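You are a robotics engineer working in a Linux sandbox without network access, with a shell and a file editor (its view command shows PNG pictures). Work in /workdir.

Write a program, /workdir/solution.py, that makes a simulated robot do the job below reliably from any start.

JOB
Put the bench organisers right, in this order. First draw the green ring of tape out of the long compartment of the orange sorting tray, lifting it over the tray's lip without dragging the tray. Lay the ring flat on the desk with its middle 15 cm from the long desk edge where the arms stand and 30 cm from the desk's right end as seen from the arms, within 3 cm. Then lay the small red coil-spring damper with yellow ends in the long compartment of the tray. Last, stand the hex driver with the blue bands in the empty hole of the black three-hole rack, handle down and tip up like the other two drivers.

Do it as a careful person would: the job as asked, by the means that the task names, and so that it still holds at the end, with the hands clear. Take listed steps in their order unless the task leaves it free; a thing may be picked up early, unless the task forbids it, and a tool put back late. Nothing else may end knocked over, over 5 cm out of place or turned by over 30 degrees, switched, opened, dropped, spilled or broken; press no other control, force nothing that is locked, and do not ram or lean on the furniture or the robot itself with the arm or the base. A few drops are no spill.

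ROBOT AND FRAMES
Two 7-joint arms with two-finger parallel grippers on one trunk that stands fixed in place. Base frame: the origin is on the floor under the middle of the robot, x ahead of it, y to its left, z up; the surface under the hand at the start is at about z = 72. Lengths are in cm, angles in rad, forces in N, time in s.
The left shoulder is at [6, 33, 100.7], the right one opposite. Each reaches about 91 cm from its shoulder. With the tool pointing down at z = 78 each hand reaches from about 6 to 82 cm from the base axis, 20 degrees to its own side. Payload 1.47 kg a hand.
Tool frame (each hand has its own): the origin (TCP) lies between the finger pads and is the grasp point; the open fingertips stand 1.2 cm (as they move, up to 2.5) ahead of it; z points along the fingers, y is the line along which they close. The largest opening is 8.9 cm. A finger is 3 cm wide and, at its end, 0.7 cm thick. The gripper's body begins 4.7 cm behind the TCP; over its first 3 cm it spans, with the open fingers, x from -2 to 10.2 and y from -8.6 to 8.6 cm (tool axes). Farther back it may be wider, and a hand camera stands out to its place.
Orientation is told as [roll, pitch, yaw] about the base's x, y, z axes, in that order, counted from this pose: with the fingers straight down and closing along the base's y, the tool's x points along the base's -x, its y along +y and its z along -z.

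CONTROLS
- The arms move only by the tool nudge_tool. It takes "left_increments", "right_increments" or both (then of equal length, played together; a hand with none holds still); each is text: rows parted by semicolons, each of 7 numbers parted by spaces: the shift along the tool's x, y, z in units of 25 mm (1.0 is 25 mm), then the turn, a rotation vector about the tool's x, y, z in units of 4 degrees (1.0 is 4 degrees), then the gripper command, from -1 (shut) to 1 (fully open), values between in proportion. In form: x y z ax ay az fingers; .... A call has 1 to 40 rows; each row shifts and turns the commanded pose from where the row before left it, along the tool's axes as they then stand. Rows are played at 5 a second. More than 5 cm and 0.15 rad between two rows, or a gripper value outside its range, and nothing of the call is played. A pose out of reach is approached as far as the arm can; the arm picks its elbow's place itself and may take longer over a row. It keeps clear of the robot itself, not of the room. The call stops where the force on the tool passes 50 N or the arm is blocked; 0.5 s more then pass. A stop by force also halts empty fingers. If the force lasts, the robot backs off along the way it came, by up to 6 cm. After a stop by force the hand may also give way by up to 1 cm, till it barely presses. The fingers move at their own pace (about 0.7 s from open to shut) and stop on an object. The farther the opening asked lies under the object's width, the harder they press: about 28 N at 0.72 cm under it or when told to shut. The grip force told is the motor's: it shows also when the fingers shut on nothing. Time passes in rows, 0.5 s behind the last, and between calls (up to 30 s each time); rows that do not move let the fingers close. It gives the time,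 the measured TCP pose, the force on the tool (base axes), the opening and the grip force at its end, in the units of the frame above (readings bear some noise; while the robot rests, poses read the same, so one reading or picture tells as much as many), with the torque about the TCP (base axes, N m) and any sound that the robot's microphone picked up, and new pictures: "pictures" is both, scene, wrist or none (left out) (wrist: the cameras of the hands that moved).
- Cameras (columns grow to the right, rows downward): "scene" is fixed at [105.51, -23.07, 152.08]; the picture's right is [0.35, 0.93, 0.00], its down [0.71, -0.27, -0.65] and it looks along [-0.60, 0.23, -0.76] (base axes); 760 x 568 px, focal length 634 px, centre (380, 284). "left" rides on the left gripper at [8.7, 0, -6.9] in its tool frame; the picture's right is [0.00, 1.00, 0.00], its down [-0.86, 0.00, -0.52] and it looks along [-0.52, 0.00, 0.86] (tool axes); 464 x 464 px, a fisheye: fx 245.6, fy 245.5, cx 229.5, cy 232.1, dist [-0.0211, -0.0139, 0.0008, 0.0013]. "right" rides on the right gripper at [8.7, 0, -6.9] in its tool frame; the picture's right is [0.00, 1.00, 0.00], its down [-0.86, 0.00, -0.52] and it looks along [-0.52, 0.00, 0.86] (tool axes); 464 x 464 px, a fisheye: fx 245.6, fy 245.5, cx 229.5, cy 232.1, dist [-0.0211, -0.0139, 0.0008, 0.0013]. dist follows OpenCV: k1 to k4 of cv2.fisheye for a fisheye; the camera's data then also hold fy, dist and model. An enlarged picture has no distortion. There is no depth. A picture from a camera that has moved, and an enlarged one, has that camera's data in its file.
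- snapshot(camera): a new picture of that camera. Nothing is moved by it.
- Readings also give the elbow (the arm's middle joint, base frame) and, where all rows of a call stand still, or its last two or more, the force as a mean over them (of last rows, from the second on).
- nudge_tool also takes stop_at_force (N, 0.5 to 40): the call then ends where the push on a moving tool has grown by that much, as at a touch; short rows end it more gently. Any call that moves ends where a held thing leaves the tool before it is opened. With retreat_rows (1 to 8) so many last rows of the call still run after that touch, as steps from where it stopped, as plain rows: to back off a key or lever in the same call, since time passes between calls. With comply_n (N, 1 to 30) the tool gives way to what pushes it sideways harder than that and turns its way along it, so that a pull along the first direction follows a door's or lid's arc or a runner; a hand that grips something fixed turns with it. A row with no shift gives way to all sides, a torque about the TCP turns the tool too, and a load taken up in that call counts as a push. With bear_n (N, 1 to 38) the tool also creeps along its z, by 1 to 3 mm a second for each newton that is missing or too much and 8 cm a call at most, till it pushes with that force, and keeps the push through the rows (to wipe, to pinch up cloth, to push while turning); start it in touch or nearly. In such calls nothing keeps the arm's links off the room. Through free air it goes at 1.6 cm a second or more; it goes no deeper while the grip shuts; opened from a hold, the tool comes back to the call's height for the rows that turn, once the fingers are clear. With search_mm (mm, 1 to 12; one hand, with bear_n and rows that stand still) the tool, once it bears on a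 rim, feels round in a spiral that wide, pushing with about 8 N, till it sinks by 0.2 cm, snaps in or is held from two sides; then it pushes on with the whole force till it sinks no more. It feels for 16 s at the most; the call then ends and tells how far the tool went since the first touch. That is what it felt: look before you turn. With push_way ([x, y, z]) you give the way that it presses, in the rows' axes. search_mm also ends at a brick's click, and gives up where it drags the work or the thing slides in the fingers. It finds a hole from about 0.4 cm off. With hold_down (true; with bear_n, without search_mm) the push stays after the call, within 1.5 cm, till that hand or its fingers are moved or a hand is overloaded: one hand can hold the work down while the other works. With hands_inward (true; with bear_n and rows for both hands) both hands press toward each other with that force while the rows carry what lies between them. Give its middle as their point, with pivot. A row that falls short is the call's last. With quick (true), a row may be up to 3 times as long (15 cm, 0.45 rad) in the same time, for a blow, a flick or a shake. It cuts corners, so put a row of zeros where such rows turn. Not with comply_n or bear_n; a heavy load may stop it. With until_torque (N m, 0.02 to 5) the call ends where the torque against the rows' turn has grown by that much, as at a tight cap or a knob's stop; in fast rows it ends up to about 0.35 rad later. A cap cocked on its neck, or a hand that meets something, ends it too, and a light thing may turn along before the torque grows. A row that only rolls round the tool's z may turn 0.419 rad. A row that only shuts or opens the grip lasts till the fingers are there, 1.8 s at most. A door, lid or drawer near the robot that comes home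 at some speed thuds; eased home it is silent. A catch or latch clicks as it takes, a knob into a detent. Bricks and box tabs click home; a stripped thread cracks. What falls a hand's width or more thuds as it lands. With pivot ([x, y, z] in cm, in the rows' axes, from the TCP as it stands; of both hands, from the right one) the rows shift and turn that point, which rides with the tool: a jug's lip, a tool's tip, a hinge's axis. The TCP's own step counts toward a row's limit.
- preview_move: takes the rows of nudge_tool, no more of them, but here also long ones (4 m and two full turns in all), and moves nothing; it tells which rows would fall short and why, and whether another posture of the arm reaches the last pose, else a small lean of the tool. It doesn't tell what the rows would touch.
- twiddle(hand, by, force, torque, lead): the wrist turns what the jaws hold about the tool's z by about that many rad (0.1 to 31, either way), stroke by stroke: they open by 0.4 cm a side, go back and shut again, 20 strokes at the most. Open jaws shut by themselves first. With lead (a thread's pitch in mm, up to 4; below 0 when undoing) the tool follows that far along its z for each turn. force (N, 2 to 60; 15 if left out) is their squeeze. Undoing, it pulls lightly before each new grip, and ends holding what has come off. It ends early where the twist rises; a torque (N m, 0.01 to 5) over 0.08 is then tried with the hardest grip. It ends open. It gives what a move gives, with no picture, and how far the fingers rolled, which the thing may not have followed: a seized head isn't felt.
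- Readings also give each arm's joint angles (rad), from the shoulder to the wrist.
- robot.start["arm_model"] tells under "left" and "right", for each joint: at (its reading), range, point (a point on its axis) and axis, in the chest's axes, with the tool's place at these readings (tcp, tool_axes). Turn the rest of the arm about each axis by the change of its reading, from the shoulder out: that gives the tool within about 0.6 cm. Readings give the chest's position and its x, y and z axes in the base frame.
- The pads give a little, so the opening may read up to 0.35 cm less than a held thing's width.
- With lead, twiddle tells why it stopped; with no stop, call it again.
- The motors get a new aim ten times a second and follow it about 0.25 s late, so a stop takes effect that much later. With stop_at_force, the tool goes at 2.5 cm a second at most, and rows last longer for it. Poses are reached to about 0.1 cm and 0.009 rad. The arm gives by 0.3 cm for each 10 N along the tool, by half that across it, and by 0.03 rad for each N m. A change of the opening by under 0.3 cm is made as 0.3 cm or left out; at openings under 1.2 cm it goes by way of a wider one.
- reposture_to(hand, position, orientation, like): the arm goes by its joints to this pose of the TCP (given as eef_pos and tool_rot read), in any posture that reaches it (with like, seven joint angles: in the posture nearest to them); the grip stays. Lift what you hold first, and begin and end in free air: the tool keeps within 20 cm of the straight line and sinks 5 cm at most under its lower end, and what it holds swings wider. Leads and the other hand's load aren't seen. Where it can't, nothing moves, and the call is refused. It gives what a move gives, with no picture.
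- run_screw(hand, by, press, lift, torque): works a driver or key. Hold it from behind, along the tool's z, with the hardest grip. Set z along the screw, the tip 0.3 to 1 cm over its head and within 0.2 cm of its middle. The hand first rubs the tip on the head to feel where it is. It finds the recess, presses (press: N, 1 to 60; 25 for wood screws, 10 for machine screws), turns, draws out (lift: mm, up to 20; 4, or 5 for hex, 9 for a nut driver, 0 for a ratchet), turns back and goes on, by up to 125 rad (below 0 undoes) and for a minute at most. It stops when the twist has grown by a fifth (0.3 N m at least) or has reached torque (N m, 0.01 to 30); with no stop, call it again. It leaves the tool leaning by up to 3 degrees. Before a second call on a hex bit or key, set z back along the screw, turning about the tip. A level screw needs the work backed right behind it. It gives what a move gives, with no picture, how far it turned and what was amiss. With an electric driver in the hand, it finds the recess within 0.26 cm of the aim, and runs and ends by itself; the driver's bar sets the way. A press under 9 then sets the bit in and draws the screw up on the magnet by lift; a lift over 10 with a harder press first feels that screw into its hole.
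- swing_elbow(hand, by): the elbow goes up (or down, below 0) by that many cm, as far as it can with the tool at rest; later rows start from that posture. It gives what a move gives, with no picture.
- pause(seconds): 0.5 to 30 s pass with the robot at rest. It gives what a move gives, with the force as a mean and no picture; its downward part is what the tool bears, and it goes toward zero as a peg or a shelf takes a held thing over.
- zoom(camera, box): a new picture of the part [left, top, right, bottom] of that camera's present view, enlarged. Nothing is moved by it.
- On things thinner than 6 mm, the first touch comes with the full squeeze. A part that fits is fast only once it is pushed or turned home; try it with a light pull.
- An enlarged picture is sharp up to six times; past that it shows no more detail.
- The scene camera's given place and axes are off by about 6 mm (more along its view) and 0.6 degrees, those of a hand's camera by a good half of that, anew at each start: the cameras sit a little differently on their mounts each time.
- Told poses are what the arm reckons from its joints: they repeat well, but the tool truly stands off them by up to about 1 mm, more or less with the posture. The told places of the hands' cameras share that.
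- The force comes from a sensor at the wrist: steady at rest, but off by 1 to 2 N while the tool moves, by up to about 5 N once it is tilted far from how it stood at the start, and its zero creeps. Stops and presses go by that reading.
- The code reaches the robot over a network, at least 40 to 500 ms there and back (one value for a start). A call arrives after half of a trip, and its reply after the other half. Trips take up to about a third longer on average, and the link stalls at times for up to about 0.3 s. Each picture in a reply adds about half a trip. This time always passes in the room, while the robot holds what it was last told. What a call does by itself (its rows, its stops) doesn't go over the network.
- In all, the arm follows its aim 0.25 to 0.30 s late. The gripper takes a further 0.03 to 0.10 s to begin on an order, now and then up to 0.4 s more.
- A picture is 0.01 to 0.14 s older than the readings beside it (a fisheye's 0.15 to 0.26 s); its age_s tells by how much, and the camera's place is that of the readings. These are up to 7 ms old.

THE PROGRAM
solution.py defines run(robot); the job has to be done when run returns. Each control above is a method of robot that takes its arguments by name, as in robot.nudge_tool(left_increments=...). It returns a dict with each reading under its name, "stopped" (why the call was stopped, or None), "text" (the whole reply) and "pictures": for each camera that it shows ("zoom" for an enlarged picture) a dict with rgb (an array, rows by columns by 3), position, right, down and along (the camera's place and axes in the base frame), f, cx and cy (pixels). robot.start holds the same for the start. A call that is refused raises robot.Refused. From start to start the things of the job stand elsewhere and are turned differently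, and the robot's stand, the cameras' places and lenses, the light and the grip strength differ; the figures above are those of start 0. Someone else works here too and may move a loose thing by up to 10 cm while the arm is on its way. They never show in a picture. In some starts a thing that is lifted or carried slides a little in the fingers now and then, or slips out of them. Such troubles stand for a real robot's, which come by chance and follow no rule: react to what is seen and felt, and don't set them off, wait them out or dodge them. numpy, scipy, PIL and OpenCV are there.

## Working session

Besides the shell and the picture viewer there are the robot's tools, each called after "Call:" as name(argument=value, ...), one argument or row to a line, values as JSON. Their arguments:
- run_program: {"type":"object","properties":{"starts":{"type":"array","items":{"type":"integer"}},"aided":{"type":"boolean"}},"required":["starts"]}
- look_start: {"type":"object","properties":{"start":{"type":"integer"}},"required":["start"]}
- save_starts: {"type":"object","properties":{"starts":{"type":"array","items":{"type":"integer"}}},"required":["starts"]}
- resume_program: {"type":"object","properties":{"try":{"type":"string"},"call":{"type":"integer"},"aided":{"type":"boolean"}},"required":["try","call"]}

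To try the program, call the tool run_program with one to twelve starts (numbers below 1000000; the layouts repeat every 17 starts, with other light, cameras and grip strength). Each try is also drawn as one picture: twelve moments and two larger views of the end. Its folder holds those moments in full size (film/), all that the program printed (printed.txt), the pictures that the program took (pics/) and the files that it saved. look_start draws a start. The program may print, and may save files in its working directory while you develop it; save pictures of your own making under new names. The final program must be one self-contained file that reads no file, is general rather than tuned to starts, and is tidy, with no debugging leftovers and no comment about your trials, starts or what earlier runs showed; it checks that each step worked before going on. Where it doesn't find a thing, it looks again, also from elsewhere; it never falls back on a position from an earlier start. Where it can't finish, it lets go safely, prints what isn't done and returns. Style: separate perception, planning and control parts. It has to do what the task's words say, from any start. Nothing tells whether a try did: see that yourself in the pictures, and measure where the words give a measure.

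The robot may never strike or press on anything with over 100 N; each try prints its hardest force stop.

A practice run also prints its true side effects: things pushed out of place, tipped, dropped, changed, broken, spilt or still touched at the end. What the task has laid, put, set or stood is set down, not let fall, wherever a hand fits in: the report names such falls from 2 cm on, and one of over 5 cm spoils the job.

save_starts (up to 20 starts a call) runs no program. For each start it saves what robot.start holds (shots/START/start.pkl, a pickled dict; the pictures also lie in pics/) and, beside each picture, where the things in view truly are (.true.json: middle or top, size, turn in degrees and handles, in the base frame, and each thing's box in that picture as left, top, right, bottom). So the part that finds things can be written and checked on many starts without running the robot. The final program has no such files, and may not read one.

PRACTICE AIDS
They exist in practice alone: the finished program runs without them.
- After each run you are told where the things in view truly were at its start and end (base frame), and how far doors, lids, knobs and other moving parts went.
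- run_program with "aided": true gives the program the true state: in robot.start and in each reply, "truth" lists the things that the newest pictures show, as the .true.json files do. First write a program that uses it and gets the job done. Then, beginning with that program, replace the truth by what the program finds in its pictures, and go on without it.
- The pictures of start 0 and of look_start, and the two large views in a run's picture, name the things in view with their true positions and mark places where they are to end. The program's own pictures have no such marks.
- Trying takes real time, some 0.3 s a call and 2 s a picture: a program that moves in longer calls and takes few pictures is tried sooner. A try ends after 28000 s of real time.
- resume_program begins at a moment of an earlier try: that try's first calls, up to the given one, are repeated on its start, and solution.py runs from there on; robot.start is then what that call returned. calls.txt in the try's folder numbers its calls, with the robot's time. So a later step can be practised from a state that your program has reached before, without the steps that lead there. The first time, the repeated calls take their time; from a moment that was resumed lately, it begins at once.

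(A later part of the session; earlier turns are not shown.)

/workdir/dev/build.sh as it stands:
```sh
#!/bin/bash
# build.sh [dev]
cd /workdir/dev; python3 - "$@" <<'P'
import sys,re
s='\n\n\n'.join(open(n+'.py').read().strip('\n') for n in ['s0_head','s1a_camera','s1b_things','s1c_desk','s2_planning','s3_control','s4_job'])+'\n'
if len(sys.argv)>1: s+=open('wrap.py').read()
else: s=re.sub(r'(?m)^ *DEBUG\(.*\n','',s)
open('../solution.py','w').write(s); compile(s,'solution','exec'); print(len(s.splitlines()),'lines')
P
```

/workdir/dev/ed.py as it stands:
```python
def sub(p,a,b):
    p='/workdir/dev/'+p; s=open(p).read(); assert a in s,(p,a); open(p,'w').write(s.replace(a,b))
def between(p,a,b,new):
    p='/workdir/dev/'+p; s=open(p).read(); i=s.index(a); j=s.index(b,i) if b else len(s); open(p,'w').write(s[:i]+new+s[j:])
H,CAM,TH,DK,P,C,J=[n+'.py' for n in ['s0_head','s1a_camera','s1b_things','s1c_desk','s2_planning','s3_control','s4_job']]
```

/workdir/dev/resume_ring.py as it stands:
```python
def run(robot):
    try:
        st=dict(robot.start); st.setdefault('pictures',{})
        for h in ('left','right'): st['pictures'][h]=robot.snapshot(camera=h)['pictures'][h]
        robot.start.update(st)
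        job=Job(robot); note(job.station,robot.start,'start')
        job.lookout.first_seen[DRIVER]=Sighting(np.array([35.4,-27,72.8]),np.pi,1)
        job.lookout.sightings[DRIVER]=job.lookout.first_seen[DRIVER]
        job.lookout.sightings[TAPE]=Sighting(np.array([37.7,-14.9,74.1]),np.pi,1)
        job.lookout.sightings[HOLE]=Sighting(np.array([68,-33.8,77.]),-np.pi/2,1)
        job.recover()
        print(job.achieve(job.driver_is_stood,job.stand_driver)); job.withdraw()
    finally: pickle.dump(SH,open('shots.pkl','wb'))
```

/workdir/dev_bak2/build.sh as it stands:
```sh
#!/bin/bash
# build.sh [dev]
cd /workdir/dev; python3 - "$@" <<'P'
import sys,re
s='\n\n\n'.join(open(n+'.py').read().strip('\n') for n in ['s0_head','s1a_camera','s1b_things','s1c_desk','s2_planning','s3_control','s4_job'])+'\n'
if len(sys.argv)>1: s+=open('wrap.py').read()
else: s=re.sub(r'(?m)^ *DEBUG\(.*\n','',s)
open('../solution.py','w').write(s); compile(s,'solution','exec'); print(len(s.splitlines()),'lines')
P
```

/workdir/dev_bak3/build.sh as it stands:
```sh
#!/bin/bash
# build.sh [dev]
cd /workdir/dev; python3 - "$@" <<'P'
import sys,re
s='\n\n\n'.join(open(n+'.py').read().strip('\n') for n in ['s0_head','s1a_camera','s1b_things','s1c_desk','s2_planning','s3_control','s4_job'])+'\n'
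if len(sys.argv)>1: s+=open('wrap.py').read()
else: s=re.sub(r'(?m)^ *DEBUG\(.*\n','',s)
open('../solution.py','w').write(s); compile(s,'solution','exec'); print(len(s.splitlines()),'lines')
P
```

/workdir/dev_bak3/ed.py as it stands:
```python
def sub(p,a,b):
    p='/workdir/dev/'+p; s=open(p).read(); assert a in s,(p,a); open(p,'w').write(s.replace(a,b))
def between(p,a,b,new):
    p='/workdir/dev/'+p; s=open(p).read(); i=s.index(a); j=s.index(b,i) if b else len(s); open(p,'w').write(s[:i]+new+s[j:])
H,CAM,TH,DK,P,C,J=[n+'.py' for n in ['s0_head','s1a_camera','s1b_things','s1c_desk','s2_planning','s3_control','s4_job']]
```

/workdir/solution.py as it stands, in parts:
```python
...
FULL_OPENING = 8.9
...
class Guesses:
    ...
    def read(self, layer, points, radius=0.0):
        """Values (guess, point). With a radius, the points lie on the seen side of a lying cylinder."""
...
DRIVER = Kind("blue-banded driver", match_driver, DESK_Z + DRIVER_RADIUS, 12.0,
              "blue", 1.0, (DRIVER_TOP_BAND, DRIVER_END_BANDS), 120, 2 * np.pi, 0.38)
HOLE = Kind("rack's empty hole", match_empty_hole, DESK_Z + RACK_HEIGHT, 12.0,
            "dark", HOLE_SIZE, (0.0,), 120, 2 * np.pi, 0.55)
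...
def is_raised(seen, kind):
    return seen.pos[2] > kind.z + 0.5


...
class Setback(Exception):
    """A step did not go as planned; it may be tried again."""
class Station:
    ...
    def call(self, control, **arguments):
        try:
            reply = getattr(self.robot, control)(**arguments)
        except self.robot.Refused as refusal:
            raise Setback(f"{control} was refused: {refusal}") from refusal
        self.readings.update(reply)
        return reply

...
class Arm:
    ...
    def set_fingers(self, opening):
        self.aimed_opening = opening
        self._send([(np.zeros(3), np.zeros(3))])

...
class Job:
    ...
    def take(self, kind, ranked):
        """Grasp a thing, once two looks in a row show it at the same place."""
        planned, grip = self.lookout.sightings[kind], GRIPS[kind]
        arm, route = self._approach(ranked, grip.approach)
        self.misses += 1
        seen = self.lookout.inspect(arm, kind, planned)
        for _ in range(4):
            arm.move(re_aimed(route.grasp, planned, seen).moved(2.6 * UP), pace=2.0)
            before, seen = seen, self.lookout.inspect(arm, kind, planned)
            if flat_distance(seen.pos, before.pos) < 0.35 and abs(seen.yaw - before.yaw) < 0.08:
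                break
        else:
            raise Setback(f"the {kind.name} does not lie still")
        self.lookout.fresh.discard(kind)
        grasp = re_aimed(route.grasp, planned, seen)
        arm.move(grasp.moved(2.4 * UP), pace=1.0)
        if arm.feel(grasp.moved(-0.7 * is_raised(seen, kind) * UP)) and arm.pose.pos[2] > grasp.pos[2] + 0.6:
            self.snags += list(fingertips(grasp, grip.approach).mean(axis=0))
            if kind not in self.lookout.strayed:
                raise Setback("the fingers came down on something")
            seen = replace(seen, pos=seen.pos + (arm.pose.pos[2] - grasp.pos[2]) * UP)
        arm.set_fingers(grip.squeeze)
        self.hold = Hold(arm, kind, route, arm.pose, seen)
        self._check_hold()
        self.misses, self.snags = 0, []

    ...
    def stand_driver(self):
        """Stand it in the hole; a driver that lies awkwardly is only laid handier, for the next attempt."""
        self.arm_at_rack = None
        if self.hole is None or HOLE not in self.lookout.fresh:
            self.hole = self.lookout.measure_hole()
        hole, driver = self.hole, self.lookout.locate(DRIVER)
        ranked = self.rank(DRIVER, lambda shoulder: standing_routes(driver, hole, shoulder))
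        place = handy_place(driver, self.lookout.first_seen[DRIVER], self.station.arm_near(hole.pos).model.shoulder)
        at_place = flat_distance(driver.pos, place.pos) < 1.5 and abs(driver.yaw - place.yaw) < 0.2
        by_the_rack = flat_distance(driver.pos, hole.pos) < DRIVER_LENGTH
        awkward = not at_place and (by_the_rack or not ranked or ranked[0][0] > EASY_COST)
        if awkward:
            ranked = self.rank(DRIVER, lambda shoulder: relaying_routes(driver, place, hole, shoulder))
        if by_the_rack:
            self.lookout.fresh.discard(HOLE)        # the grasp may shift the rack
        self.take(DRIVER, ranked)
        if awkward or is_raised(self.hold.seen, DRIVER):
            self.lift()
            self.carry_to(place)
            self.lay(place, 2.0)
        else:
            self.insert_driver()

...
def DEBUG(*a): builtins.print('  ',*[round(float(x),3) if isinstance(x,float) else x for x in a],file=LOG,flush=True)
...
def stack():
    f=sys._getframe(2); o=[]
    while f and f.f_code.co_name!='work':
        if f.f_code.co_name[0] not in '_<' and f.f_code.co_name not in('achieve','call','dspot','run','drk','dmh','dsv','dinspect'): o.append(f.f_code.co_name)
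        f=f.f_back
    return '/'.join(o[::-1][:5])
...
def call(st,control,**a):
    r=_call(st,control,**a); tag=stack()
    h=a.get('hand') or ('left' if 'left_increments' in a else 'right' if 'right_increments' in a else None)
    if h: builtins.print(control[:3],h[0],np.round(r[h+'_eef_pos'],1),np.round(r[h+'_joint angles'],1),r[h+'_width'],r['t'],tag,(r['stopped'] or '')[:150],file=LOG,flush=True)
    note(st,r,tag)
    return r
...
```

```bash
cd /workdir/runs; for d in 023*; do echo "== $d $(grep DROP $d/log.txt) | $(grep -A8 DROP $d/log.txt | grep '\*moved' | head -2 | sed -E 's/.*->//' | cut -c1-40 | tr '\n' ';')"; done; grep -v "^rep" 023_start1/log.txt | sed -n '/DROP/,$p' | grep -E '!!|\*moved|\*held|insp|take/feel|take/set_f|rank' | sed -E 's/\] \[[^]]*\]/]/; s/blue.banded (hex )?//; s/stand_driver//' | cut -c1-125 | head -70
```

```text
== 023_start0    DROP at 11 of 30 |  [ 43.8 -25.9  72.8] -159.0 90 stand_dri;
== 023_start1    DROP at -1 of 6 |  [ 55.7 -32.8  72.8] -171.0 90 stand_dri; [ 53.2 -20.   72.8] -88.0 11 stand_driv;
== 023_start2    DROP at 13 of 21 |  [ 42.4 -30.8  72.8] -30.0 90 stand_driv;
== 023_start3    DROP at 7 of 18 |  [ 40.  -16.6  72.8] -133.0 90 stand_dri;
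== 023_start4    DROP at 7 of 21 |  [ 33.8 -24.   72.8] -65.0 90 stand_driv;
== 023_start5    DROP at 13 of 36 |  [ 44.4 -24.5  72.8] -34.0 90 stand_driv;
== 023_start6    DROP at 9 of 16 |  [ 39.6 -27.1  72.8] 98.0 90 stand_drive;
== 023_start7    DROP at 7 of 27 |  [ 39.1 -19.   72.8] -61.0 90 stand_driv;
== 023_start8    DROP at 2 of 21 |  [ 38.6 -19.9  72.8] -160.0 90 stand_dri;
== 023_start9    DROP at 5 of 16 |  [ 43.6 -18.9  72.8] 173.0 90 stand_driv;
   *moved driver [ 54.8 -27.5  84.1] 27.0 -> [ 55.7 -32.8  72.8] -171.0 90 /insert_driver/carry/move 113.8
   *moved cleaning toothbrush [ 53.5 -20.   72.8] -87.0 -> [ 53.2 -20.   72.8] -88.0 11 /insert_driver/carry/move 113.8
   !! Setback: dropped on purpose
   rank 2 [(0.42, 'r', 0.03), (0.58, 'r', 0.17)] 1.904
   rank 2 [(0.16, 'r', 0.0), (0.67, 'r', 0.0)] 0.825
   insp 23 driver 0.473 [ 55.6  -32.93  72.8 ] 277.3 err [-0.1  -0.13]
   insp 24 driver 0.456 [ 55.65 -32.9   72.8 ] 277.1 err [-0.05 -0.1 ]
nud r [ 55.4 -29.9  76. ] 3.83 148.2 /take/feel stopped in row 8 (right hand): the force on the tool changed by as much as wa
nud r [ 55.4 -30.   76. ] 0.0 149.7 /take/set_fingers 
   *moved cleaning toothbrush [ 53.2 -20.   72.9] -88.0 -> [ 53.5 -20.   72.8] -88.0 0 /take/set_fingers 149.7
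   !! Setback: the driver is not in the fingers
   *moved driver [ 55.8 -32.8  72.8] 3.0 -> [ 56.5 -32.8  72.8] 4.0 90 recover/let_go/set_fingers 150.9
   rank 2 [(1.32, 'r', 0.31), (1.37, 'r', 0.45)] 1.769
   rank 2 [(1.81, 'r', 0.06), (2.43, 'r', 0.06)] 1.02
   insp 32 driver 0.56 [ 56.42 -32.84  72.8 ] 273.6 err [-0.08 -0.04]
   !! Setback: the driver is not where it was seen
   rank 2 [(1.17, 'r', 0.68), (1.17, 'r', 0.55)] 1.863
   rank 2 [(1.42, 'r', 0.0), (2.11, 'r', 0.0)] 1.015
   insp 40 driver 0.45 [ 56.64 -33.09  72.8 ] 274.8 err [ 0.14 -0.29]
   insp 41 driver 0.542 [ 56.72 -33.09  72.8 ] 273.9 err [ 0.22 -0.29]
nud r [ 56.6 -30.1  76. ] 3.76 264.0 /take/feel stopped in row 8 (right hand): the force on the tool changed by as much as wa
nud r [ 56.6 -30.1  76. ] 0.0 265.4 /take/set_fingers 
   *moved driver [ 56.5 -32.8  72.8] 4.0 -> [ 56.9 -32.7  72.8] 5.0 90 /take/set_fingers 265.4
   *moved dusting brush [ 58.2 -19.9  72.8] -76.0 -> [ 59.  -19.7  72.8] -70.0 0 /take/set_fingers 265.4
   !! Setback: the driver is not in the fingers
   rank 2 [(9.94, 'r', 0.67), (10.0, 'r', 0.81)] 1.841
   rank 4 [(2.92, 'r', 2.6), (2.97, 'r', 2.6), (3.38, 'r', 2.72), (3.89, 'r', 2.72)] 1.899
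   insp 49 driver 0.734 [ 57.01 -33.11  72.8 ] 275.8 err [ 0.11 -0.41]
   insp 50 driver 0.616 [ 56.95 -32.83  72.8 ] 274.7 err [ 0.05 -0.13]
nud r [ 56.3 -25.2  76. ] 3.76 324.3 /take/feel stopped in row 8 (right hand): the force on the tool changed by as much as wa
nud r [ 56.3 -25.2  76. ] 0.0 326.0 /take/set_fingers 
   *moved driver [ 56.9 -32.7  72.8] 5.0 -> [ 57.2 -32.7  72.8] 4.0 90 /take/set_fingers 326.0
   *moved dusting brush [ 58.9 -19.7  72.8] -69.0 -> [ 58.3 -19.6  72.8] -68.0 0 /take/set_fingers 326.0
   *moved cleaning toothbrush [ 53.4 -19.9  72.8] -89.0 -> [ 53.1 -20.   72.8] -87.0 11 /take/set_fingers 326.0
   !! Setback: the driver is not in the fingers
   *moved driver [ 57.2 -32.7  72.8] 4.0 -> [ 57.8 -32.7  72.8] 5.0 90 recover/let_go/set_fingers 327.3
   *moved dusting brush [ 58.3 -19.6  72.8] -68.0 -> [ 58.6 -19.5  72.8] -66.0 0 recover/let_go/set_fingers 327.3
   rank 2 [(2.9, 'r', 1.44), (2.97, 'r', 1.3)] 2.011
   rank 6 [(3.19, 'r', 1.23), (3.34, 'r', 2.99), (3.44, 'r', 2.99), (3.46, 'r', 1.23)] 3.193
   insp 60 driver 0.445 [ 57.93 -32.99  72.8 ] 276.5 err [ 0.13 -0.29]
   insp 61 driver 0.684 [ 57.82 -33.02  72.8 ] 275.6 err [ 0.02 -0.32]
nud r [ 57.3 -27.9  75.8] 3.76 389.1 /take/feel stopped in row 9 (right hand): the force on the tool changed by as much as wa
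nud r [ 57.3 -27.8  76. ] 0.0 390.5 /take/set_fingers 
   *moved dusting brush [ 58.6 -19.5  72.8] -65.0 -> [ 59.1 -19.1  72.8] -65.0 0 /take/set_fingers 390.5
   !! Setback: the driver is not in the fingers
   *moved driver [ 57.7 -32.6  72.8] 5.0 -> [ 57.  -32.7  72.8] 5.0 90 recover/let_go/set_fingers 392.2
   rank 2 [(9.84, 'r', 0.75), (9.93, 'r', 0.88)] 1.553
   rank 4 [(3.53, 'r', 3.04), (3.78, 'r', 3.45), (4.01, 'r', 3.04), (4.22, 'r', 3.45)] 1.602
   insp 69 driver 0.386 [ 57.2  -33.09  72.8 ] 276.2 err [ 0.2  -0.39]
   insp 70 driver 0.517 [ 57.22 -33.02  72.8 ] 276.3 err [ 0.22 -0.32]
nud r [ 57.2 -33.9  74.7] 3.76 449.0 /take/feel 
nud r [ 57.2 -33.9  74.7] 1.65 450.2 /take/set_fingers 
   *held driver [-1.17 -0.09  1.89] 7.0 90 1.65 450.2
   rank 5 [(0.71, 'l', 0.17), (1.48, 'r', 0.03), (1.52, 'r', 0.17), (1.63, 'r', 0.17)] 1.896
   insp 77 driver 0.799 [ 35.77 -22.49  72.8 ] 180.4 err [-0.13 -0.19]
   insp 78 driver 0.824 [ 35.74 -22.6   72.8 ] 179.1 err [-0.16 -0.3 ]
nud r [ 36.5 -22.6  75. ] 3.8 524.5 /take/feel 
nud r [ 36.5 -22.6  75. ] 1.65 525.9 /take/set_fingers 
   *held driver [1.12 0.1  1.97] -91.0 90 1.65 525.9
   !! All three steps are done.
```

```bash
cd /workdir/dev; python3 - <<'E'
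from ed import *
sub(J,'''            if kind not in self.lookout.strayed:
                raise Setback("the fingers came''','''            lies_on_it = is_raised(seen, kind) or (kind in self.lookout.strayed and self.misses > 4)
            if not lies_on_it:
                raise Setback("the fingers came''')
sub(J,'''        if by_the_rack:
            self.lookout.fresh.discard(HOLE)        # the grasp may shift the rack
        self.take(DRIVER, ranked)
''','''        self.take(DRIVER, ranked)
        if by_the_rack:
            self.lookout.fresh.discard(HOLE)        # the grasp may have shifted the rack
''')
E
cat > hook_drop.py <<'E'


_send0=Arm._send; DROP={}
def _send(self,rows,**o):
    tag=stack()
    for key in list(DROP):
      if key in tag:
        if DROP[key]<len(rows)-1:
            k=max(0,DROP.pop(key)); DEBUG('DROP at',key,k,'of',len(rows))
            f=[2*self.aimed_opening/FULL_OPENING-1]*k+[2*(self.opening+1.2)/FULL_OPENING-1]*2
            text=";".join(" ".join(f"{v:.5f}" for v in (*(s/2.5),*(np.degrees(t)/4),g)) for (s,t),g in zip(rows[:k+2],f))
            self.station.call("nudge_tool",**{f"{self.side}_increments":text})
            self.set_fingers(self.aimed_opening)
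            return "dropped on purpose"
        DROP[key]-=len(rows)
    return _send0(self,rows,**o)
Arm._send=_send
_run2=run
def run(robot):
    rng=np.random.default_rng(int(abs(robot.start['left_eef_pos'][0])*1000))
    for key,(lo,hi) in DROPS.items(): DROP[key]=int(rng.integers(lo,hi))
    if SKIP_DAMPER: Job.damper_is_laid=lambda self: True
    if SKIP_DRIVER: Job.driver_is_stood=lambda self: True
    _run2(robot)
E
./build.sh dev; (echo; echo "DROPS={'lay_tape/carry_to':(0,7),'lay_damper/carry_to':(3,12)}; SKIP_DAMPER=False; SKIP_DRIVER=True"; cat hook_drop.py) >> ../solution.py; python3 -c "compile(open('/workdir/solution.py').read(),'s','exec')"
```

```text
1569 lines
```

Call:
run_program(
  starts=[3,5,6,7,8,9,13,15],
  aided=true,
)

```text
start 3: the program ran to its end; ended at 135 s after 95 calls; force stops 0; side effects: none; picture: runs/024_start3/film.png
truly, at the start (base frame, cm): insulating tape middle [43.7, 15.0, 73.3], turned -90.0 degrees; desk front top [37.0, 43.0, 72.0], turned -90.0 degrees; spare damper middle [32.5, 28.2, 72.7], turned 178.0 degrees; sorting tray top [43.7, 15.0, 72.4], turned -90.0 degrees; blue banded hex driver middle [35.4, -17.0, 72.8], turned -90.0 degrees; left rack hole top [68.0, -23.8, 72.4], turned -90.0 degrees; bottle cap middle [67.5, -14.0, 82.7], turned -90.0 degrees; dusting brush middle [58.0, -15.0, 72.8], turned -82.0 degrees; cleaning toothbrush middle [53.5, -15.0, 72.8], turned -87.0 degrees; shock oil bottle middle [67.5, -14.0, 77.6], turned -90.0 degrees; red banded hex driver middle [68.0, -27.0, 80.8], turned -90.0 degrees; silver banded hex driver middle [68.0, -30.2, 80.8], turned -90.0 degrees; driver rack middle [68.0, -27.0, 74.5], turned -90.0 degrees; kitchen scale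 tare button middle [73.4, -10.5, 73.9], slid to -0.0 (shut 0.0, open 0.2); sponge middle [58.0, 4.0, 73.6]; rod end middle [38.1, 18.5, 72.6], turned -100.0 degrees
truly, at the end (base frame, cm): insulating tape middle [37.9, -4.5, 72.9], turned -91.0 degrees; desk front top [37.0, 43.0, 72.0], turned -90.0 degrees; spare damper middle [42.4, 19.6, 73.8], turned 154.0 degrees; sorting tray top [43.7, 15.0, 72.4], turned -90.0 degrees; blue banded hex driver middle [35.4, -17.0, 72.8], turned -90.0 degrees; left rack hole top [68.0, -23.8, 72.4], turned -90.0 degrees; parts dish middle [57.5, 38.4, 72.8], turned -90.0 degrees; large sealing ring middle [58.6, 71.3, 72.9], turned -90.0 degrees
truly, parts that move: kitchen scale tare button slides from 0 (shut) to 2 (open) mm: -0 at the start, -0 to -0 on the way, -0 at the end; charger mode dial turns from -35 (shut) to 35 (open) degrees: 35 at the start, 35 to 35 on the way, 35 at the end; charger start button slides from 0 (shut) to 2 (open) mm: -0 at the start, -0 to -0 on the way, -0 at the end
Setback: dropped on purpose
Setback: dropped on purpose
All three steps are done.

start 5: the program ran to its end; ended at 933 s after 466 calls; force stops 0; side effects: parts tray was pushed out of place; picture: runs/024_start5/film.png
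truly, at the start (base frame, cm): insulating tape middle [43.7, 15.0, 73.3], turned -90.0 degrees; desk front top [37.0, 43.0, 72.0], turned -90.0 degrees; spare damper middle [42.1, 28.4, 72.7], turned 107.0 degrees; sorting tray top [43.7, 15.0, 72.4], turned -90.0 degrees; blue banded hex driver middle [35.4, -17.0, 72.8], turned -90.0 degrees; left rack hole top [68.0, -23.8, 72.4], turned -90.0 degrees; charger mode dial middle [69.2, 26.4, 77.0], turned to 35.0 degrees (shut -35.0, open 35.0); charger start button middle [69.2, 23.1, 76.2], slid to -0.0 (shut 0.0, open 0.2); cell checker middle [58.0, 16.0, 73.2], turned -98.0 degrees; balance board middle [63.5, 32.5, 72.8], turned -90.0 degrees; battery charger middle [72.0, 28.0, 74.6], turned -90.0 degrees; wheel nut middle [58.4, 37.6, 72.7], turned -30.0 degrees; wheel nut middle [56.6, 37.6, 72.7], turned -70.0 degrees; balance board lead middle [66.4, 36.3, 72.4]; parts dish middle [57.5, 38.4, 72.8], turned -90.0 degrees; wheel nut middle [58.4, 39.3, 72.7], turned -50.0 degrees
truly, at the end (base frame, cm): insulating tape middle [37.8, -4.3, 73.3], turned -93.0 degrees; desk front top [37.0, 43.0, 72.0], turned -90.0 degrees; spare damper middle [40.1, 11.9, 72.7], turned 87.0 degrees; sorting tray top [37.7, -1.3, 72.4], turned -91.0 degrees; blue banded hex driver middle [35.4, -17.0, 72.8], turned -90.0 degrees; left rack hole top [68.0, -23.8, 72.4], turned -90.0 degrees; parts dish middle [57.5, 38.4, 72.8], turned -90.0 degrees; large sealing ring middle [58.6, 71.3, 72.9], turned -90.0 degrees
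truly, parts that move: charger mode dial turns from -35 (shut) to 35 (open) degrees: 35 at the start, 35 to 35 on the way, 35 at the end; charger start button slides from 0 (shut) to 2 (open) mm: -0 at the start, -0 to -0 on the way, -0 at the end; kitchen scale tare button slides from 0 (shut) to 2 (open) mm: -0 at the start, -0 to -0 on the way, -0 at the end
Setback: dropped on purpose
Setback: the left arm fell short of its goal
Setback: the fingers came down on something
Setback: the fingers came down on something
Setback: the fingers came down on something
Setback: the fingers came down on something
Setback: dropped on purpose
Setback: the red damper did not come to rest at the expected height
Setback: the red damper did not come to rest at the expected height
Setback: the red damper did not come to rest at the expected height
Setback: the red damper did not come to rest at the expected height
Setback: the red damper did not come to rest at the expected height
Setback: the red damper did not come to rest at the expected height
Setback: the red damper did not come to rest at the expected height
Setback: the red damper did not come to rest at the expected height
Setback: the red damper did not come to rest at the expected height
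Setback: the red damper did not come to rest at the expected height
Setback: the red damper did not come to rest at the expected height
Not done: lay the damper in the tray; stand the driver in the rack

start 6: the program ran to its end; ended at 672 s after 405 calls; force stops 0; side effects: parts tray was pushed out of place; picture: runs/024_start6/film.png
truly, at the start (base frame, cm): insulating tape middle [38.7, 10.0, 73.3], turned -90.0 degrees; desk front top [32.0, 38.0, 72.0], turned -90.0 degrees; spare damper middle [40.3, 25.9, 72.7], turned 19.0 degrees; sorting tray top [38.7, 10.0, 72.4], turned -90.0 degrees; blue banded hex driver middle [30.4, -22.0, 72.8], turned -90.0 degrees; left rack hole top [63.0, -28.8, 72.4], turned -90.0 degrees; charger start button middle [64.2, 18.1, 76.2], slid to -0.0 (shut 0.0, open 0.2); charger mode dial middle [64.2, 21.4, 77.0], turned to 35.0 degrees (shut -35.0, open 35.0); cell checker middle [53.0, 11.0, 73.2], turned -98.0 degrees; silver banded hex driver middle [63.0, -35.2, 80.8], turned -90.0 degrees; red banded hex driver middle [63.0, -32.0, 80.8], turned -90.0 degrees; bottle cap middle [62.5, -19.0, 82.7], turned -90.0 degrees; measuring cup middle [62.5, 2.5, 75.0], turned -90.0 degrees; driver rack middle [63.0, -32.0, 74.5], turned -90.0 degrees; sponge middle [53.0, -1.0, 73.6]; battery charger middle [67.0, 23.0, 74.6], turned -90.0 degrees
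truly, at the end (base frame, cm): insulating tape middle [33.0, -9.6, 73.3], turned -92.0 degrees; desk front top [32.0, 38.0, 72.0], turned -90.0 degrees; spare damper middle [38.5, 20.5, 72.7], turned 17.0 degrees; sorting tray top [33.0, -6.5, 72.4], turned -89.0 degrees; blue banded hex driver middle [30.4, -22.0, 72.8], turned -90.0 degrees; left rack hole top [63.0, -28.8, 72.4], turned -90.0 degrees; large sealing ring middle [53.6, 66.3, 72.9], turned -90.0 degrees; socket spanner middle [57.1, 69.7, 73.2], turned -125.0 degrees; wheel nut middle [51.6, 34.3, 72.7], turned -90.0 degrees; motor mount middle [55.0, 73.1, 73.2], turned -110.0 degrees; bag zip strip middle [61.1, 58.5, 72.5], turned -90.0 degrees; wheel nut middle [51.6, 32.6, 72.7], turned -70.0 degrees; wheel nut middle [53.4, 34.3, 72.7], turned -50.0 degrees; parts dish middle [52.5, 33.4, 72.8], turned -90.0 degrees; wheel nut middle [53.4, 32.6, 72.7], turned -30.0 degrees; foam tape pad middle [55.5, 77.9, 73.2], turned -118.0 degrees
truly, parts that move: charger start button slides from 0 (shut) to 2 (open) mm: -0 at the start, -0 to -0 on the way, -0 at the end; charger mode dial turns from -35 (shut) to 35 (open) degrees: 35 at the start, 35 to 35 on the way, 35 at the end; kitchen scale tare button slides from 0 (shut) to 2 (open) mm: -0 at the start, -0 to -0 on the way, -0 at the end
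Setback: dropped on purpose
Setback: the fingers came down on something
Setback: the fingers came down on something
Setback: dropped on purpose
Setback: the red damper did not come to rest at the expected height
Setback: the red damper did not come to rest at the expected height
Setback: the red damper did not come to rest at the expected height
Setback: the red damper did not come to rest at the expected height
Setback: the red damper did not come to rest at the expected height
Setback: the red damper did not come to rest at the expected height
Setback: the red damper did not come to rest at the expected height
Setback: the red damper did not come to rest at the expected height
Setback: the red damper did not come to rest at the expected height
Setback: the red damper did not come to rest at the expected height
Setback: the red damper did not come to rest at the expected height
Not done: lay the damper in the tray; stand the driver in the rack

start 7: the program ran to its end; ended at 828 s after 468 calls; force stops 0; side effects: parts tray was pushed out of place; picture: runs/024_start7/film.png
truly, at the start (base frame, cm): insulating tape middle [38.7, 15.0, 73.3], turned -90.0 degrees; desk front top [32.0, 43.0, 72.0], turned -90.0 degrees; spare damper middle [35.3, 28.8, 72.7], turned 136.0 degrees; sorting tray top [38.7, 15.0, 72.4], turned -90.0 degrees; blue banded hex driver middle [30.4, -17.0, 72.8], turned -90.0 degrees; left rack hole top [63.0, -23.8, 72.4], turned -90.0 degrees; bottle cap middle [62.5, -14.0, 82.7], turned -90.0 degrees; charger mode dial middle [64.2, 26.4, 77.0], turned to 35.0 degrees (shut -35.0, open 35.0); shock oil bottle middle [62.5, -14.0, 77.6], turned -90.0 degrees; charger start button middle [64.2, 23.1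, 76.2], slid to -0.0 (shut 0.0, open 0.2); balance board middle [58.5, 32.5, 72.8], turned -90.0 degrees; wheel nut middle [53.4, 37.6, 72.7], turned -30.0 degrees; wheel nut middle [51.6, 37.6, 72.7], turned -70.0 degrees; wheel nut middle [53.4, 39.3, 72.7], turned -50.0 degrees; parts dish middle [52.5, 38.4, 72.8], turned -90.0 degrees; dusting brush middle [53.0, -15.0, 72.8], turned -82.0 degrees
truly, at the end (base frame, cm): insulating tape middle [32.3, -4.3, 73.3], turned -98.0 degrees; desk front top [32.0, 43.0, 72.0], turned -90.0 degrees; spare damper middle [35.0, 10.2, 72.7], turned 142.0 degrees; sorting tray top [32.5, -1.4, 72.4], turned -90.0 degrees; blue banded hex driver middle [30.4, -17.0, 72.8], turned -90.0 degrees; left rack hole top [63.0, -23.8, 72.4], turned -90.0 degrees; wheel nut middle [51.6, 39.3, 72.7], turned -90.0 degrees; wheel nut middle [51.6, 37.6, 72.7], turned -70.0 degrees; wheel nut middle [53.4, 39.3, 72.7], turned -50.0 degrees; parts dish middle [52.5, 38.4, 72.8], turned -90.0 degrees; large sealing ring middle [53.6, 71.3, 72.9], turned -90.0 degrees; wheel nut middle [53.4, 37.6, 72.7], turned -30.0 degrees; bag zip strip middle [61.1, 63.5, 72.5], turned -90.0 degrees; socket spanner middle [57.1, 74.7, 73.2], turned -125.0 degrees; motor mount middle [55.0, 78.1, 73.2], turned -110.0 degrees
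truly, parts that move: charger mode dial turns from -35 (shut) to 35 (open) degrees: 35 at the start, 35 to 35 on the way, 35 at the end; charger start button slides from 0 (shut) to 2 (open) mm: -0 at the start, -0 to -0 on the way, -0 at the end; kitchen scale tare button slides from 0 (shut) to 2 (open) mm: -0 at the start, -0 to -0 on the way, -0 at the end
Setback: dropped on purpose
Setback: the fingers came down on something
Setback: the fingers came down on something
Setback: the left arm fell short of its goal
Setback: dropped on purpose
Setback: the red damper did not come to rest at the expected height
Setback: the red damper did not come to rest at the expected height
Setback: the red damper did not come to rest at the expected height
Setback: the red damper did not come to rest at the expected height
Setback: the red damper did not come to rest at the expected height
Setback: the red damper did not come to rest at the expected height
Setback: the red damper did not come to rest at the expected height
Setback: the tray is not where it was seen
Setback: the red damper did not come to rest at the expected height
Setback: the red damper did not come to rest at the expected height
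Setback: the red damper did not come to rest at the expected height
Not done: lay the damper in the tray; stand the driver in the rack

start 8: the program ran to its end; ended at 773 s after 451 calls; force stops 0; side effects: parts tray was pushed out of place; picture: runs/024_start8/film.png
truly, at the start (base frame, cm): insulating tape middle [38.7, 10.0, 73.3], turned -90.0 degrees; desk front top [32.0, 38.0, 72.0], turned -90.0 degrees; spare damper middle [27.5, 29.6, 72.7], turned 133.0 degrees; sorting tray top [38.7, 10.0, 72.4], turned -90.0 degrees; blue banded hex driver middle [30.4, -22.0, 72.8], turned -90.0 degrees; left rack hole top [63.0, -28.8, 72.4], turned -90.0 degrees; charger mode dial middle [64.2, 21.4, 77.0], turned to 35.0 degrees (shut -35.0, open 35.0); charger start button middle [64.2, 18.1, 76.2], slid to -0.0 (shut 0.0, open 0.2); battery charger middle [67.0, 23.0, 74.6], turned -90.0 degrees; balance board middle [58.5, 27.5, 72.8], turned -90.0 degrees; cell checker middle [53.0, 11.0, 73.2], turned -98.0 degrees; balance board lead middle [61.4, 31.3, 72.4]; measuring cup middle [62.5, 2.5, 75.0], turned -90.0 degrees; bottle cap middle [62.5, -19.0, 82.7], turned -90.0 degrees; charger mains plug middle [82.3, 12.0, 78.6], turned -90.0 degrees; wheel nut middle [53.4, 32.6, 72.7], turned -30.0 degrees
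truly, at the end (base frame, cm): insulating tape middle [33.0, -9.4, 73.3], turned -92.0 degrees; desk front top [32.0, 38.0, 72.0], turned -90.0 degrees; spare damper middle [32.7, 27.2, 72.7], turned 142.0 degrees; sorting tray top [33.3, -6.5, 72.4], turned -90.0 degrees; blue banded hex driver middle [30.4, -22.0, 72.8], turned -90.0 degrees; left rack hole top [63.0, -28.8, 72.4], turned -90.0 degrees; large sealing ring middle [53.6, 66.3, 72.9], turned -90.0 degrees; socket spanner middle [57.1, 69.7, 73.2], turned -125.0 degrees; wheel nut middle [51.6, 34.3, 72.7], turned -90.0 degrees; motor mount middle [55.0, 73.1, 73.2], turned -110.0 degrees; bag zip strip middle [61.1, 58.5, 72.5], turned -90.0 degrees; wheel nut middle [51.6, 32.6, 72.7], turned -70.0 degrees; wheel nut middle [53.4, 34.3, 72.7], turned -50.0 degrees; parts dish middle [52.5, 33.4, 72.8], turned -90.0 degrees; wheel nut middle [53.4, 32.6, 72.7], turned -30.0 degrees; foam tape pad middle [55.5, 77.9, 73.2], turned -118.0 degrees
truly, parts that move: charger mode dial turns from -35 (shut) to 35 (open) degrees: 35 at the start, 35 to 35 on the way, 35 at the end; charger start button slides from 0 (shut) to 2 (open) mm: -0 at the start, -0 to -0 on the way, -0 at the end; kitchen scale tare button slides from 0 (shut) to 2 (open) mm: -0 at the start, -0 to -0 on the way, -0 at the end
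Setback: dropped on purpose
Setback: the fingers came down on something
Setback: the fingers came down on something
Setback: dropped on purpose
Setback: the red damper did not come to rest at the expected height
Setback: the red damper did not come to rest at the expected height
Setback: the red damper did not come to rest at the expected height
Setback: the red damper did not come to rest at the expected height
Setback: the red damper did not come to rest at the expected height
Setback: the red damper did not come to rest at the expected height
Setback: the red damper did not come to rest at the expected height
Setback: the red damper did not come to rest at the expected height
Setback: the red damper did not come to rest at the expected height
Setback: the red damper did not come to rest at the expected height
Setback: the red damper did not come to rest at the expected height
Not done: lay the damper in the tray; stand the driver in the rack

start 9: the program ran to its end; ended at 418 s after 305 calls; force stops 0; side effects: none; picture: runs/024_start9/film.png
truly, at the start (base frame, cm): insulating tape middle [38.7, 10.0, 73.3], turned -90.0 degrees; desk front top [32.0, 38.0, 72.0], turned -90.0 degrees; spare damper middle [30.1, 23.1, 72.7], turned -154.0 degrees; sorting tray top [38.7, 10.0, 72.4], turned -90.0 degrees; blue banded hex driver middle [30.4, -22.0, 72.8], turned -90.0 degrees; left rack hole top [63.0, -28.8, 72.4], turned -90.0 degrees; cell checker middle [53.0, 11.0, 73.2], turned -98.0 degrees; sponge middle [53.0, -1.0, 73.6]; bottle cap middle [62.5, -19.0, 82.7], turned -90.0 degrees; sorting tray middle [35.0, 10.0, 73.1], turned -90.0 degrees; ball bearing middle [33.0, 7.2, 72.6], turned -90.0 degrees; rod end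 middle [33.1, 13.5, 72.6], turned -100.0 degrees; rod end middle [32.5, 12.1, 72.6], turned -15.0 degrees; measuring cup middle [62.5, 2.5, 75.0], turned -90.0 degrees; ball bearing middle [31.0, 5.7, 72.6], turned -90.0 degrees; ball bearing middle [30.0, 8.0, 72.6], turned -90.0 degrees
truly, at the end (base frame, cm): insulating tape middle [33.5, -9.3, 72.9], turned -6.0 degrees; desk front top [32.0, 38.0, 72.0], turned -90.0 degrees; spare damper middle [35.1, 12.8, 73.4], turned 166.0 degrees; sorting tray top [42.8, 8.1, 72.4], turned -90.0 degrees; blue banded hex driver middle [30.4, -22.0, 72.8], turned -90.0 degrees; left rack hole top [63.0, -28.8, 72.4], turned -90.0 degrees; large sealing ring middle [53.6, 66.3, 72.9], turned -90.0 degrees; socket spanner middle [57.1, 69.7, 73.2], turned -125.0 degrees; wheel nut middle [51.6, 34.3, 72.7], turned -90.0 degrees; motor mount middle [55.0, 73.1, 73.2], turned -110.0 degrees; bag zip strip middle [61.1, 58.5, 72.5], turned -90.0 degrees; wheel nut middle [51.6, 32.6, 72.7], turned -70.0 degrees; wheel nut middle [53.4, 34.3, 72.7], turned -50.0 degrees; parts dish middle [52.5, 33.4, 72.8], turned -90.0 degrees; wheel nut middle [53.4, 32.6, 72.7], turned -30.0 degrees; foam tape pad middle [55.5, 77.9, 73.2], turned -118.0 degrees
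truly, parts that move: charger start button slides from 0 (shut) to 2 (open) mm: -0 at the start, -0 to -0 on the way, -0 at the end; charger mode dial turns from -35 (shut) to 35 (open) degrees: 35 at the start, 35 to 35 on the way, 35 at the end
Setback: dropped on purpose
Setback: the green tape ring is not where it was seen
Setback: dropped on purpose
Setback: the red damper did not come to rest at the expected height
Setback: the fingers came down on something
Setback: the fingers came down on something
Setback: the red damper is not where it was seen
Setback: the red damper is not where it was seen
Setback: the red damper is not in the fingers
Setback: stopped in row 2 (right hand): the held thing left the tool
Setback: the fingers came down on something
Setback: the fingers came down on something
Setback: the fingers came down on something
Setback: the red damper is not in the fingers
Not done: lay the damper in the tray; stand the driver in the rack

start 13: the program ran to its end; ended at 182 s after 129 calls; force stops 0; side effects: none; picture: runs/024_start13/film.png
truly, at the start (base frame, cm): insulating tape middle [38.7, 5.0, 73.3], turned -90.0 degrees; desk front top [32.0, 33.0, 72.0], turned -90.0 degrees; spare damper middle [23.5, 21.6, 72.7], turned 67.0 degrees; sorting tray top [38.7, 5.0, 72.4], turned -90.0 degrees; blue banded hex driver middle [30.4, -27.0, 72.8], turned -90.0 degrees; left rack hole top [63.0, -33.8, 72.4], turned -90.0 degrees; red banded hex driver middle [63.0, -37.0, 80.8], turned -90.0 degrees; silver banded hex driver middle [63.0, -40.2, 80.8], turned -90.0 degrees; bottle cap middle [62.5, -24.0, 82.7], turned -90.0 degrees; charger mode dial middle [64.2, 16.4, 77.0], turned to 35.0 degrees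 (shut -35.0, open 35.0); charger start button middle [64.2, 13.1, 76.2], slid to -0.0 (shut 0.0, open 0.2); cell checker middle [53.0, 6.0, 73.2], turned -98.0 degrees; driver rack middle [63.0, -37.0, 74.5], turned -90.0 degrees; shock oil bottle middle [62.5, -24.0, 77.6], turned -90.0 degrees; balance board middle [58.5, 22.5, 72.8], turned -90.0 degrees; battery charger middle [67.0, 18.0, 74.6], turned -90.0 degrees
truly, at the end (base frame, cm): insulating tape middle [33.3, -13.7, 72.9], turned -86.0 degrees; desk front top [32.0, 33.0, 72.0], turned -90.0 degrees; spare damper middle [38.6, 4.9, 73.1], turned 89.0 degrees; sorting tray top [38.7, 5.0, 72.4], turned -90.0 degrees; blue banded hex driver middle [30.4, -27.0, 72.8], turned -90.0 degrees; left rack hole top [63.0, -33.8, 72.4], turned -90.0 degrees; large sealing ring middle [53.6, 61.3, 72.9], turned -90.0 degrees; motor mount middle [55.0, 68.1, 73.2], turned -110.0 degrees; socket spanner middle [57.1, 64.7, 73.2], turned -125.0 degrees; foam tape pad middle [55.5, 72.9, 73.2], turned -118.0 degrees; bag zip strip middle [61.1, 53.5, 72.5], turned -90.0 degrees; silver banded hex driver middle [63.0, -40.2, 80.8], turned -90.0 degrees; pinion gear middle [61.5, 65.0, 73.2], turned -90.0 degrees; red banded hex driver middle [63.0, -37.0, 80.8], turned -90.0 degrees; spares bag film middle [61.0, 71.2, 73.8], its own corners [[50.2, 88.5, 73.0], [50.2, 53.9, 72.5], [71.9, 53.9, 72.5], [71.9, 88.5, 73.0]], 93% lying open; wheel nut middle [51.6, 29.3, 72.7], turned -90.0 degrees
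truly, parts that move: charger mode dial turns from -35 (shut) to 35 (open) degrees: 35 at the start, 35 to 35 on the way, 35 at the end; charger start button slides from 0 (shut) to 2 (open) mm: -0 at the start, -0 to -0 on the way, -0 at the end; kitchen scale tare button slides from 0 (shut) to 2 (open) mm: -0 at the start, -0 to -0 on the way, -0 at the end
Setback: dropped on purpose
Setback: the green tape ring is not where it was seen
Setback: dropped on purpose
All three steps are done.

start 15: the program ran to its end; ended at 158 s after 108 calls; force stops 0; side effects: none; picture: runs/024_start15/film.png
truly, at the start (base frame, cm): insulating tape middle [38.7, 15.0, 73.3], turned -90.0 degrees; desk front top [32.0, 43.0, 72.0], turned -90.0 degrees; spare damper middle [38.7, 29.7, 72.7], turned 169.0 degrees; sorting tray top [38.7, 15.0, 72.4], turned -90.0 degrees; blue banded hex driver middle [30.4, -17.0, 72.8], turned -90.0 degrees; left rack hole top [63.0, -23.8, 72.4], turned -90.0 degrees; bottle cap middle [62.5, -14.0, 82.7], turned -90.0 degrees; charger start button middle [64.2, 23.1, 76.2], slid to -0.0 (shut 0.0, open 0.2); charger mode dial middle [64.2, 26.4, 77.0], turned to 35.0 degrees (shut -35.0, open 35.0); red banded hex driver middle [63.0, -27.0, 80.8], turned -90.0 degrees; silver banded hex driver middle [63.0, -30.2, 80.8], turned -90.0 degrees; cell checker middle [53.0, 16.0, 73.2], turned -98.0 degrees; measuring cup middle [62.5, 7.5, 75.0], turned -90.0 degrees; driver rack middle [63.0, -27.0, 74.5], turned -90.0 degrees; battery charger middle [67.0, 28.0, 74.6], turned -90.0 degrees; shock oil bottle middle [62.5, -14.0, 77.6], turned -90.0 degrees
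truly, at the end (base frame, cm): insulating tape middle [33.0, -4.3, 72.9], turned -103.0 degrees; desk front top [32.0, 43.0, 72.0], turned -90.0 degrees; spare damper middle [36.7, 14.9, 73.1], turned 74.0 degrees; sorting tray top [36.9, 15.2, 72.4], turned -106.0 degrees; blue banded hex driver middle [30.4, -17.0, 72.8], turned -90.0 degrees; left rack hole top [63.0, -23.8, 72.4], turned -90.0 degrees; wheel nut middle [51.6, 39.3, 72.7], turned -90.0 degrees; wheel nut middle [53.4, 39.3, 72.7], turned -50.0 degrees; parts dish middle [52.5, 38.4, 72.8], turned -90.0 degrees; large sealing ring middle [53.6, 71.3, 72.9], turned -90.0 degrees; wheel nut middle [53.4, 37.6, 72.7], turned -30.0 degrees; bag zip strip middle [61.1, 63.5, 72.5], turned -90.0 degrees; socket spanner middle [57.1, 74.7, 73.2], turned -125.0 degrees; motor mount middle [55.0, 78.1, 73.2], turned -110.0 degrees
truly, parts that move: charger start button slides from 0 (shut) to 2 (open) mm: -0 at the start, -0 to -0 on the way, -0 at the end; charger mode dial turns from -35 (shut) to 35 (open) degrees: 35 at the start, 35 to 35 on the way, 35 at the end; kitchen scale tare button slides from 0 (shut) to 2 (open) mm: -0 at the start, -0 to -0 on the way, -0 at the end
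Setback: dropped on purpose
Setback: dropped on purpose
All three steps are done.
```

```bash
cd /workdir/runs; grep -B1 -A2 "left the tool" 023_start6/log.txt | cut -c1-170; grep -E "\*held insul|\*moved insul" 023_start6/log.txt 023_start1/log.txt | cut -c1-170; for d in 024*; do echo "== $d"; grep -E 'DROP|\*moved (insul|spare|comp)|insp|take/feel|take/set_f|!!' $d/log.txt | sed -n '/DROP/,$p' | sed -E 's/\] \[[^]]*\]/]/; s/\*moved.*-> /-> /; s/green tape ring/tape/; s/stopped in row.*/STOP/; s/lay_tape//; s/  +/ /g' | cut -c1-75 | head -9; done
```

```text
rep r [ 37.  -23.4  80.2] [ 1.1  0.7 -1.2  2.2 -2.2 -1.   0.2] 1.67 87.7 stand_driver/insert_driver/carry/swing 
rep r [ 38.1 -23.7  80.5] [ 0.9  0.6 -1.1  2.2 -2.3 -1.   0.3] 0.0 89.0 stand_driver/insert_driver/carry/swing stopped (right hand): the held thing left the tool; the com
   *moved blue banded hex driver [ 36.2 -22.5  78.5] -141.0 -> [ 36.7 -21.9  72.8] -145.0 90 stand_driver/insert_driver/carry/swing 89.0
   !! Setback: stopped (right hand): the held thing left the tool
nud r [ 38.  -23.6  80.5] [ 0.9  0.6 -1.1  2.2 -2.3 -1.   0.3] 2.2 90.1 recover/let_go/set_fingers 
nud l [ 32.   55.  103.7] [ 0.5 -0.9 -0.9  2.2 -0.6  1.6 -2.4] 8.87 91.0 recover/set_fingers 
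023_start6/log.txt:   *held insulating tape [0.12 0.04 1.73] -90.0 0 6.19 26.5
023_start1/log.txt:   *held insulating tape [0.59 0.02 1.45] -90.0 0 6.2 41.4
023_start1/log.txt:   *held insulating tape [0.6  0.01 1.82] -90.0 2 6.2 43.0
== 024_start13
 DROP at /carry_to 4 of 12
 -> [36.7 -6. 72.9] -86.0 0 /carry_to/carry/move/set_fingers 29.0
 !! Setback: dropped on purpose
 insp 16 tape 0.976 [36.61 -6.43 74.1 ] 31.1 err [-0.09 -0.43]
 -> [30.8 -5.7 73. ] -86.0 0 /take/move 47.1
 -> [30. -5.7 73. ] -86.0 0 /take/inspect/snapshot None
 !! Setback: the tape is not where it was seen
 -> [29.6 -5.7 72.9] -86.0 0 recover/rise/shift 48.9
 insp 20 tape 0.989 [29.49 -6.12 74.1 ] 31.1 err [-0.11 -0.42]
== 024_start15
 DROP at /carry_to 4 of 12
 -> [37.3 4.8 72.9] -102.0 0 /carry_to/carry/move/set_fingers 28.4
 !! Setback: dropped on purpose
 insp 12 tape 0.96 [37.17 4.41 74.1 ] 314.7 err [-0.13 -0.39]
 insp 13 tape 0.796 [37.12 4.25 74.1 ] 314.7 err [-0.18 -0.55]
nud l [37.2 4.2 74.8] 8.01 54.5 /take/feel 
nud l [37.2 4.2 74.8] 6.05 55.7 /take/set_fingers 
 insp 16 red damper 1.188 [38.95 29.42 72.7 ] 168.0 err [ 0.25 -0.28]
 insp 17 red damper 1.197 [39.22 29.49 72.7 ] 170.4 err [ 0.52 -0.21]
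== 024_start3
 DROP at /carry_to 5 of 12
 -> [41.2 4.1 72.9] -91.0 0 /carry_to/carry/move 28.6
 !! Setback: dropped on purpose
 insp 14 tape 0.999 [41.11 3.85 74.1 ] 310.6 err [-0.09 -0.25]
 insp 15 tape 1.0 [41.06 3.85 74.1 ] 310.6 err [-0.14 -0.25]
nud l [41. 3.8 74.8] 8.0 59.7 /take/feel 
nud l [41. 3.8 74.9] 6.2 60.7 /take/set_fingers 
 insp 18 red damper 1.218 [32.53 28.28 72.7 ] 178.5 err [0.03 0.08]
 insp 19 red damper 1.216 [32.72 28.25 72.7 ] 178.8 err [0.22 0.05]
== 024_start5
 DROP at /carry_to 0 of 12
 -> [43.6 14. 73.3] -90.0 0 /carry_to/carry/move 40.3
 !! Setback: dropped on purpose
 insp 14 tape 0.964 [43.53 14.24 74.1 ] 3.2 err [-0.07 0.24]
 insp 15 tape 0.779 [43.58 14.23 74.1 ] 3.2 err [-0.02 0.23]
nud l [43.5 14.2 74.9] 8.0 82.9 /take/feel 
nud l [43.8 13.9 75.4] 6.19 84.3 /take/set_fingers 
 -> [43.9 15.6 72.4] -90.0 None /take/set_fingers 84.3
 -> [40.2 15.6 73.1] -90.0 0 /take/set_fingers 84.3
== 024_start6
 DROP at /carry_to 1 of 12
 -> [38.2 7.8 74.1] -92.0 15 /carry_to/carry/move 29.1
 !! Setback: dropped on purpose
 insp 14 tape 0.564 [39.3 7.94 74.1 ] 90.7 err [1.1 0.14]
 insp 15 tape 0.414 [39.56 8.14 74.1 ] 90.7 err [1.36 0.34]
nud l [39.6 8.1 75.8] 8.0 54.3 /take/feel STOP
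 !! Setback: the fingers came down on something
 insp 18 tape 0.551 [39.39 7.9 74.1 ] 90.7 err [1.09 0.2 ]
 insp 19 tape 0.415 [39.51 7.94 74.1 ] 90.7 err [1.21 0.24]
== 024_start7
 DROP at /carry_to 1 of 12
 -> [38.2 13.1 73.3] -93.0 0 /carry_to/carry/move 39.3
 !! Setback: dropped on purpose
 insp 10 tape 0.935 [38.34 13.34 74.1 ] 93.4 err [0.14 0.24]
 insp 11 tape 0.743 [38.52 13.15 74.1 ] 93.4 err [0.32 0.05]
nud r [38.6 13.2 75.7] 8.0 73.5 /take/feel STOP
 !! Setback: the fingers came down on something
 insp 14 tape 0.938 [38.27 13.32 74.1 ] 93.4 err [0.07 0.12]
 insp 15 tape 0.739 [38.56 13.25 74.1 ] 93.4 err [0.36 0.05]
== 024_start8
 DROP at /carry_to 1 of 12
 -> [38.3 7.7 73.3] -90.0 0 /carry_to/carry/move 22.7
 !! Setback: dropped on purpose
 insp 11 tape 1.0 [38.45 7.64 74.1 ] 258.9 err [ 0.15 -0.06]
 insp 12 tape 1.0 [38.29 7.69 74.1 ] 258.9 err [-0.01 -0.01]
nud l [38.3 7.6 75.7] 8.0 42.1 /take/feel STOP
 !! Setback: the fingers came down on something
 insp 15 tape 1.0 [38.37 7.53 74.1 ] 258.9 err [ 0.07 -0.17]
 insp 16 tape 1.0 [38.34 7.6 74.1 ] 258.9 err [ 0.04 -0.1 ]
== 024_start9
 DROP at /carry_to 5 of 12
 !! Setback: dropped on purpose
 insp 14 tape 0.932 [36.12 0.05 75.5 ] 238.9 err [-0.28 -0.65]
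 -> [31. -3.7 73.3] -16.0 7 /take/move 48.2
 -> [30.1 -4.3 73.1] -6.0 2 /take/inspect/snapshot None
 !! Setback: the tape is not where it was seen
 insp 18 tape 0.998 [29.77 -4.41 74.1 ] 238.9 err [-0.33 -0.11]
 insp 19 tape 0.974 [29.77 -4.55 74.1 ] 238.9 err [-0.33 -0.25]
nud l [29.7 -4.6 74.9] 8.01 73.2 /take/feel 
```

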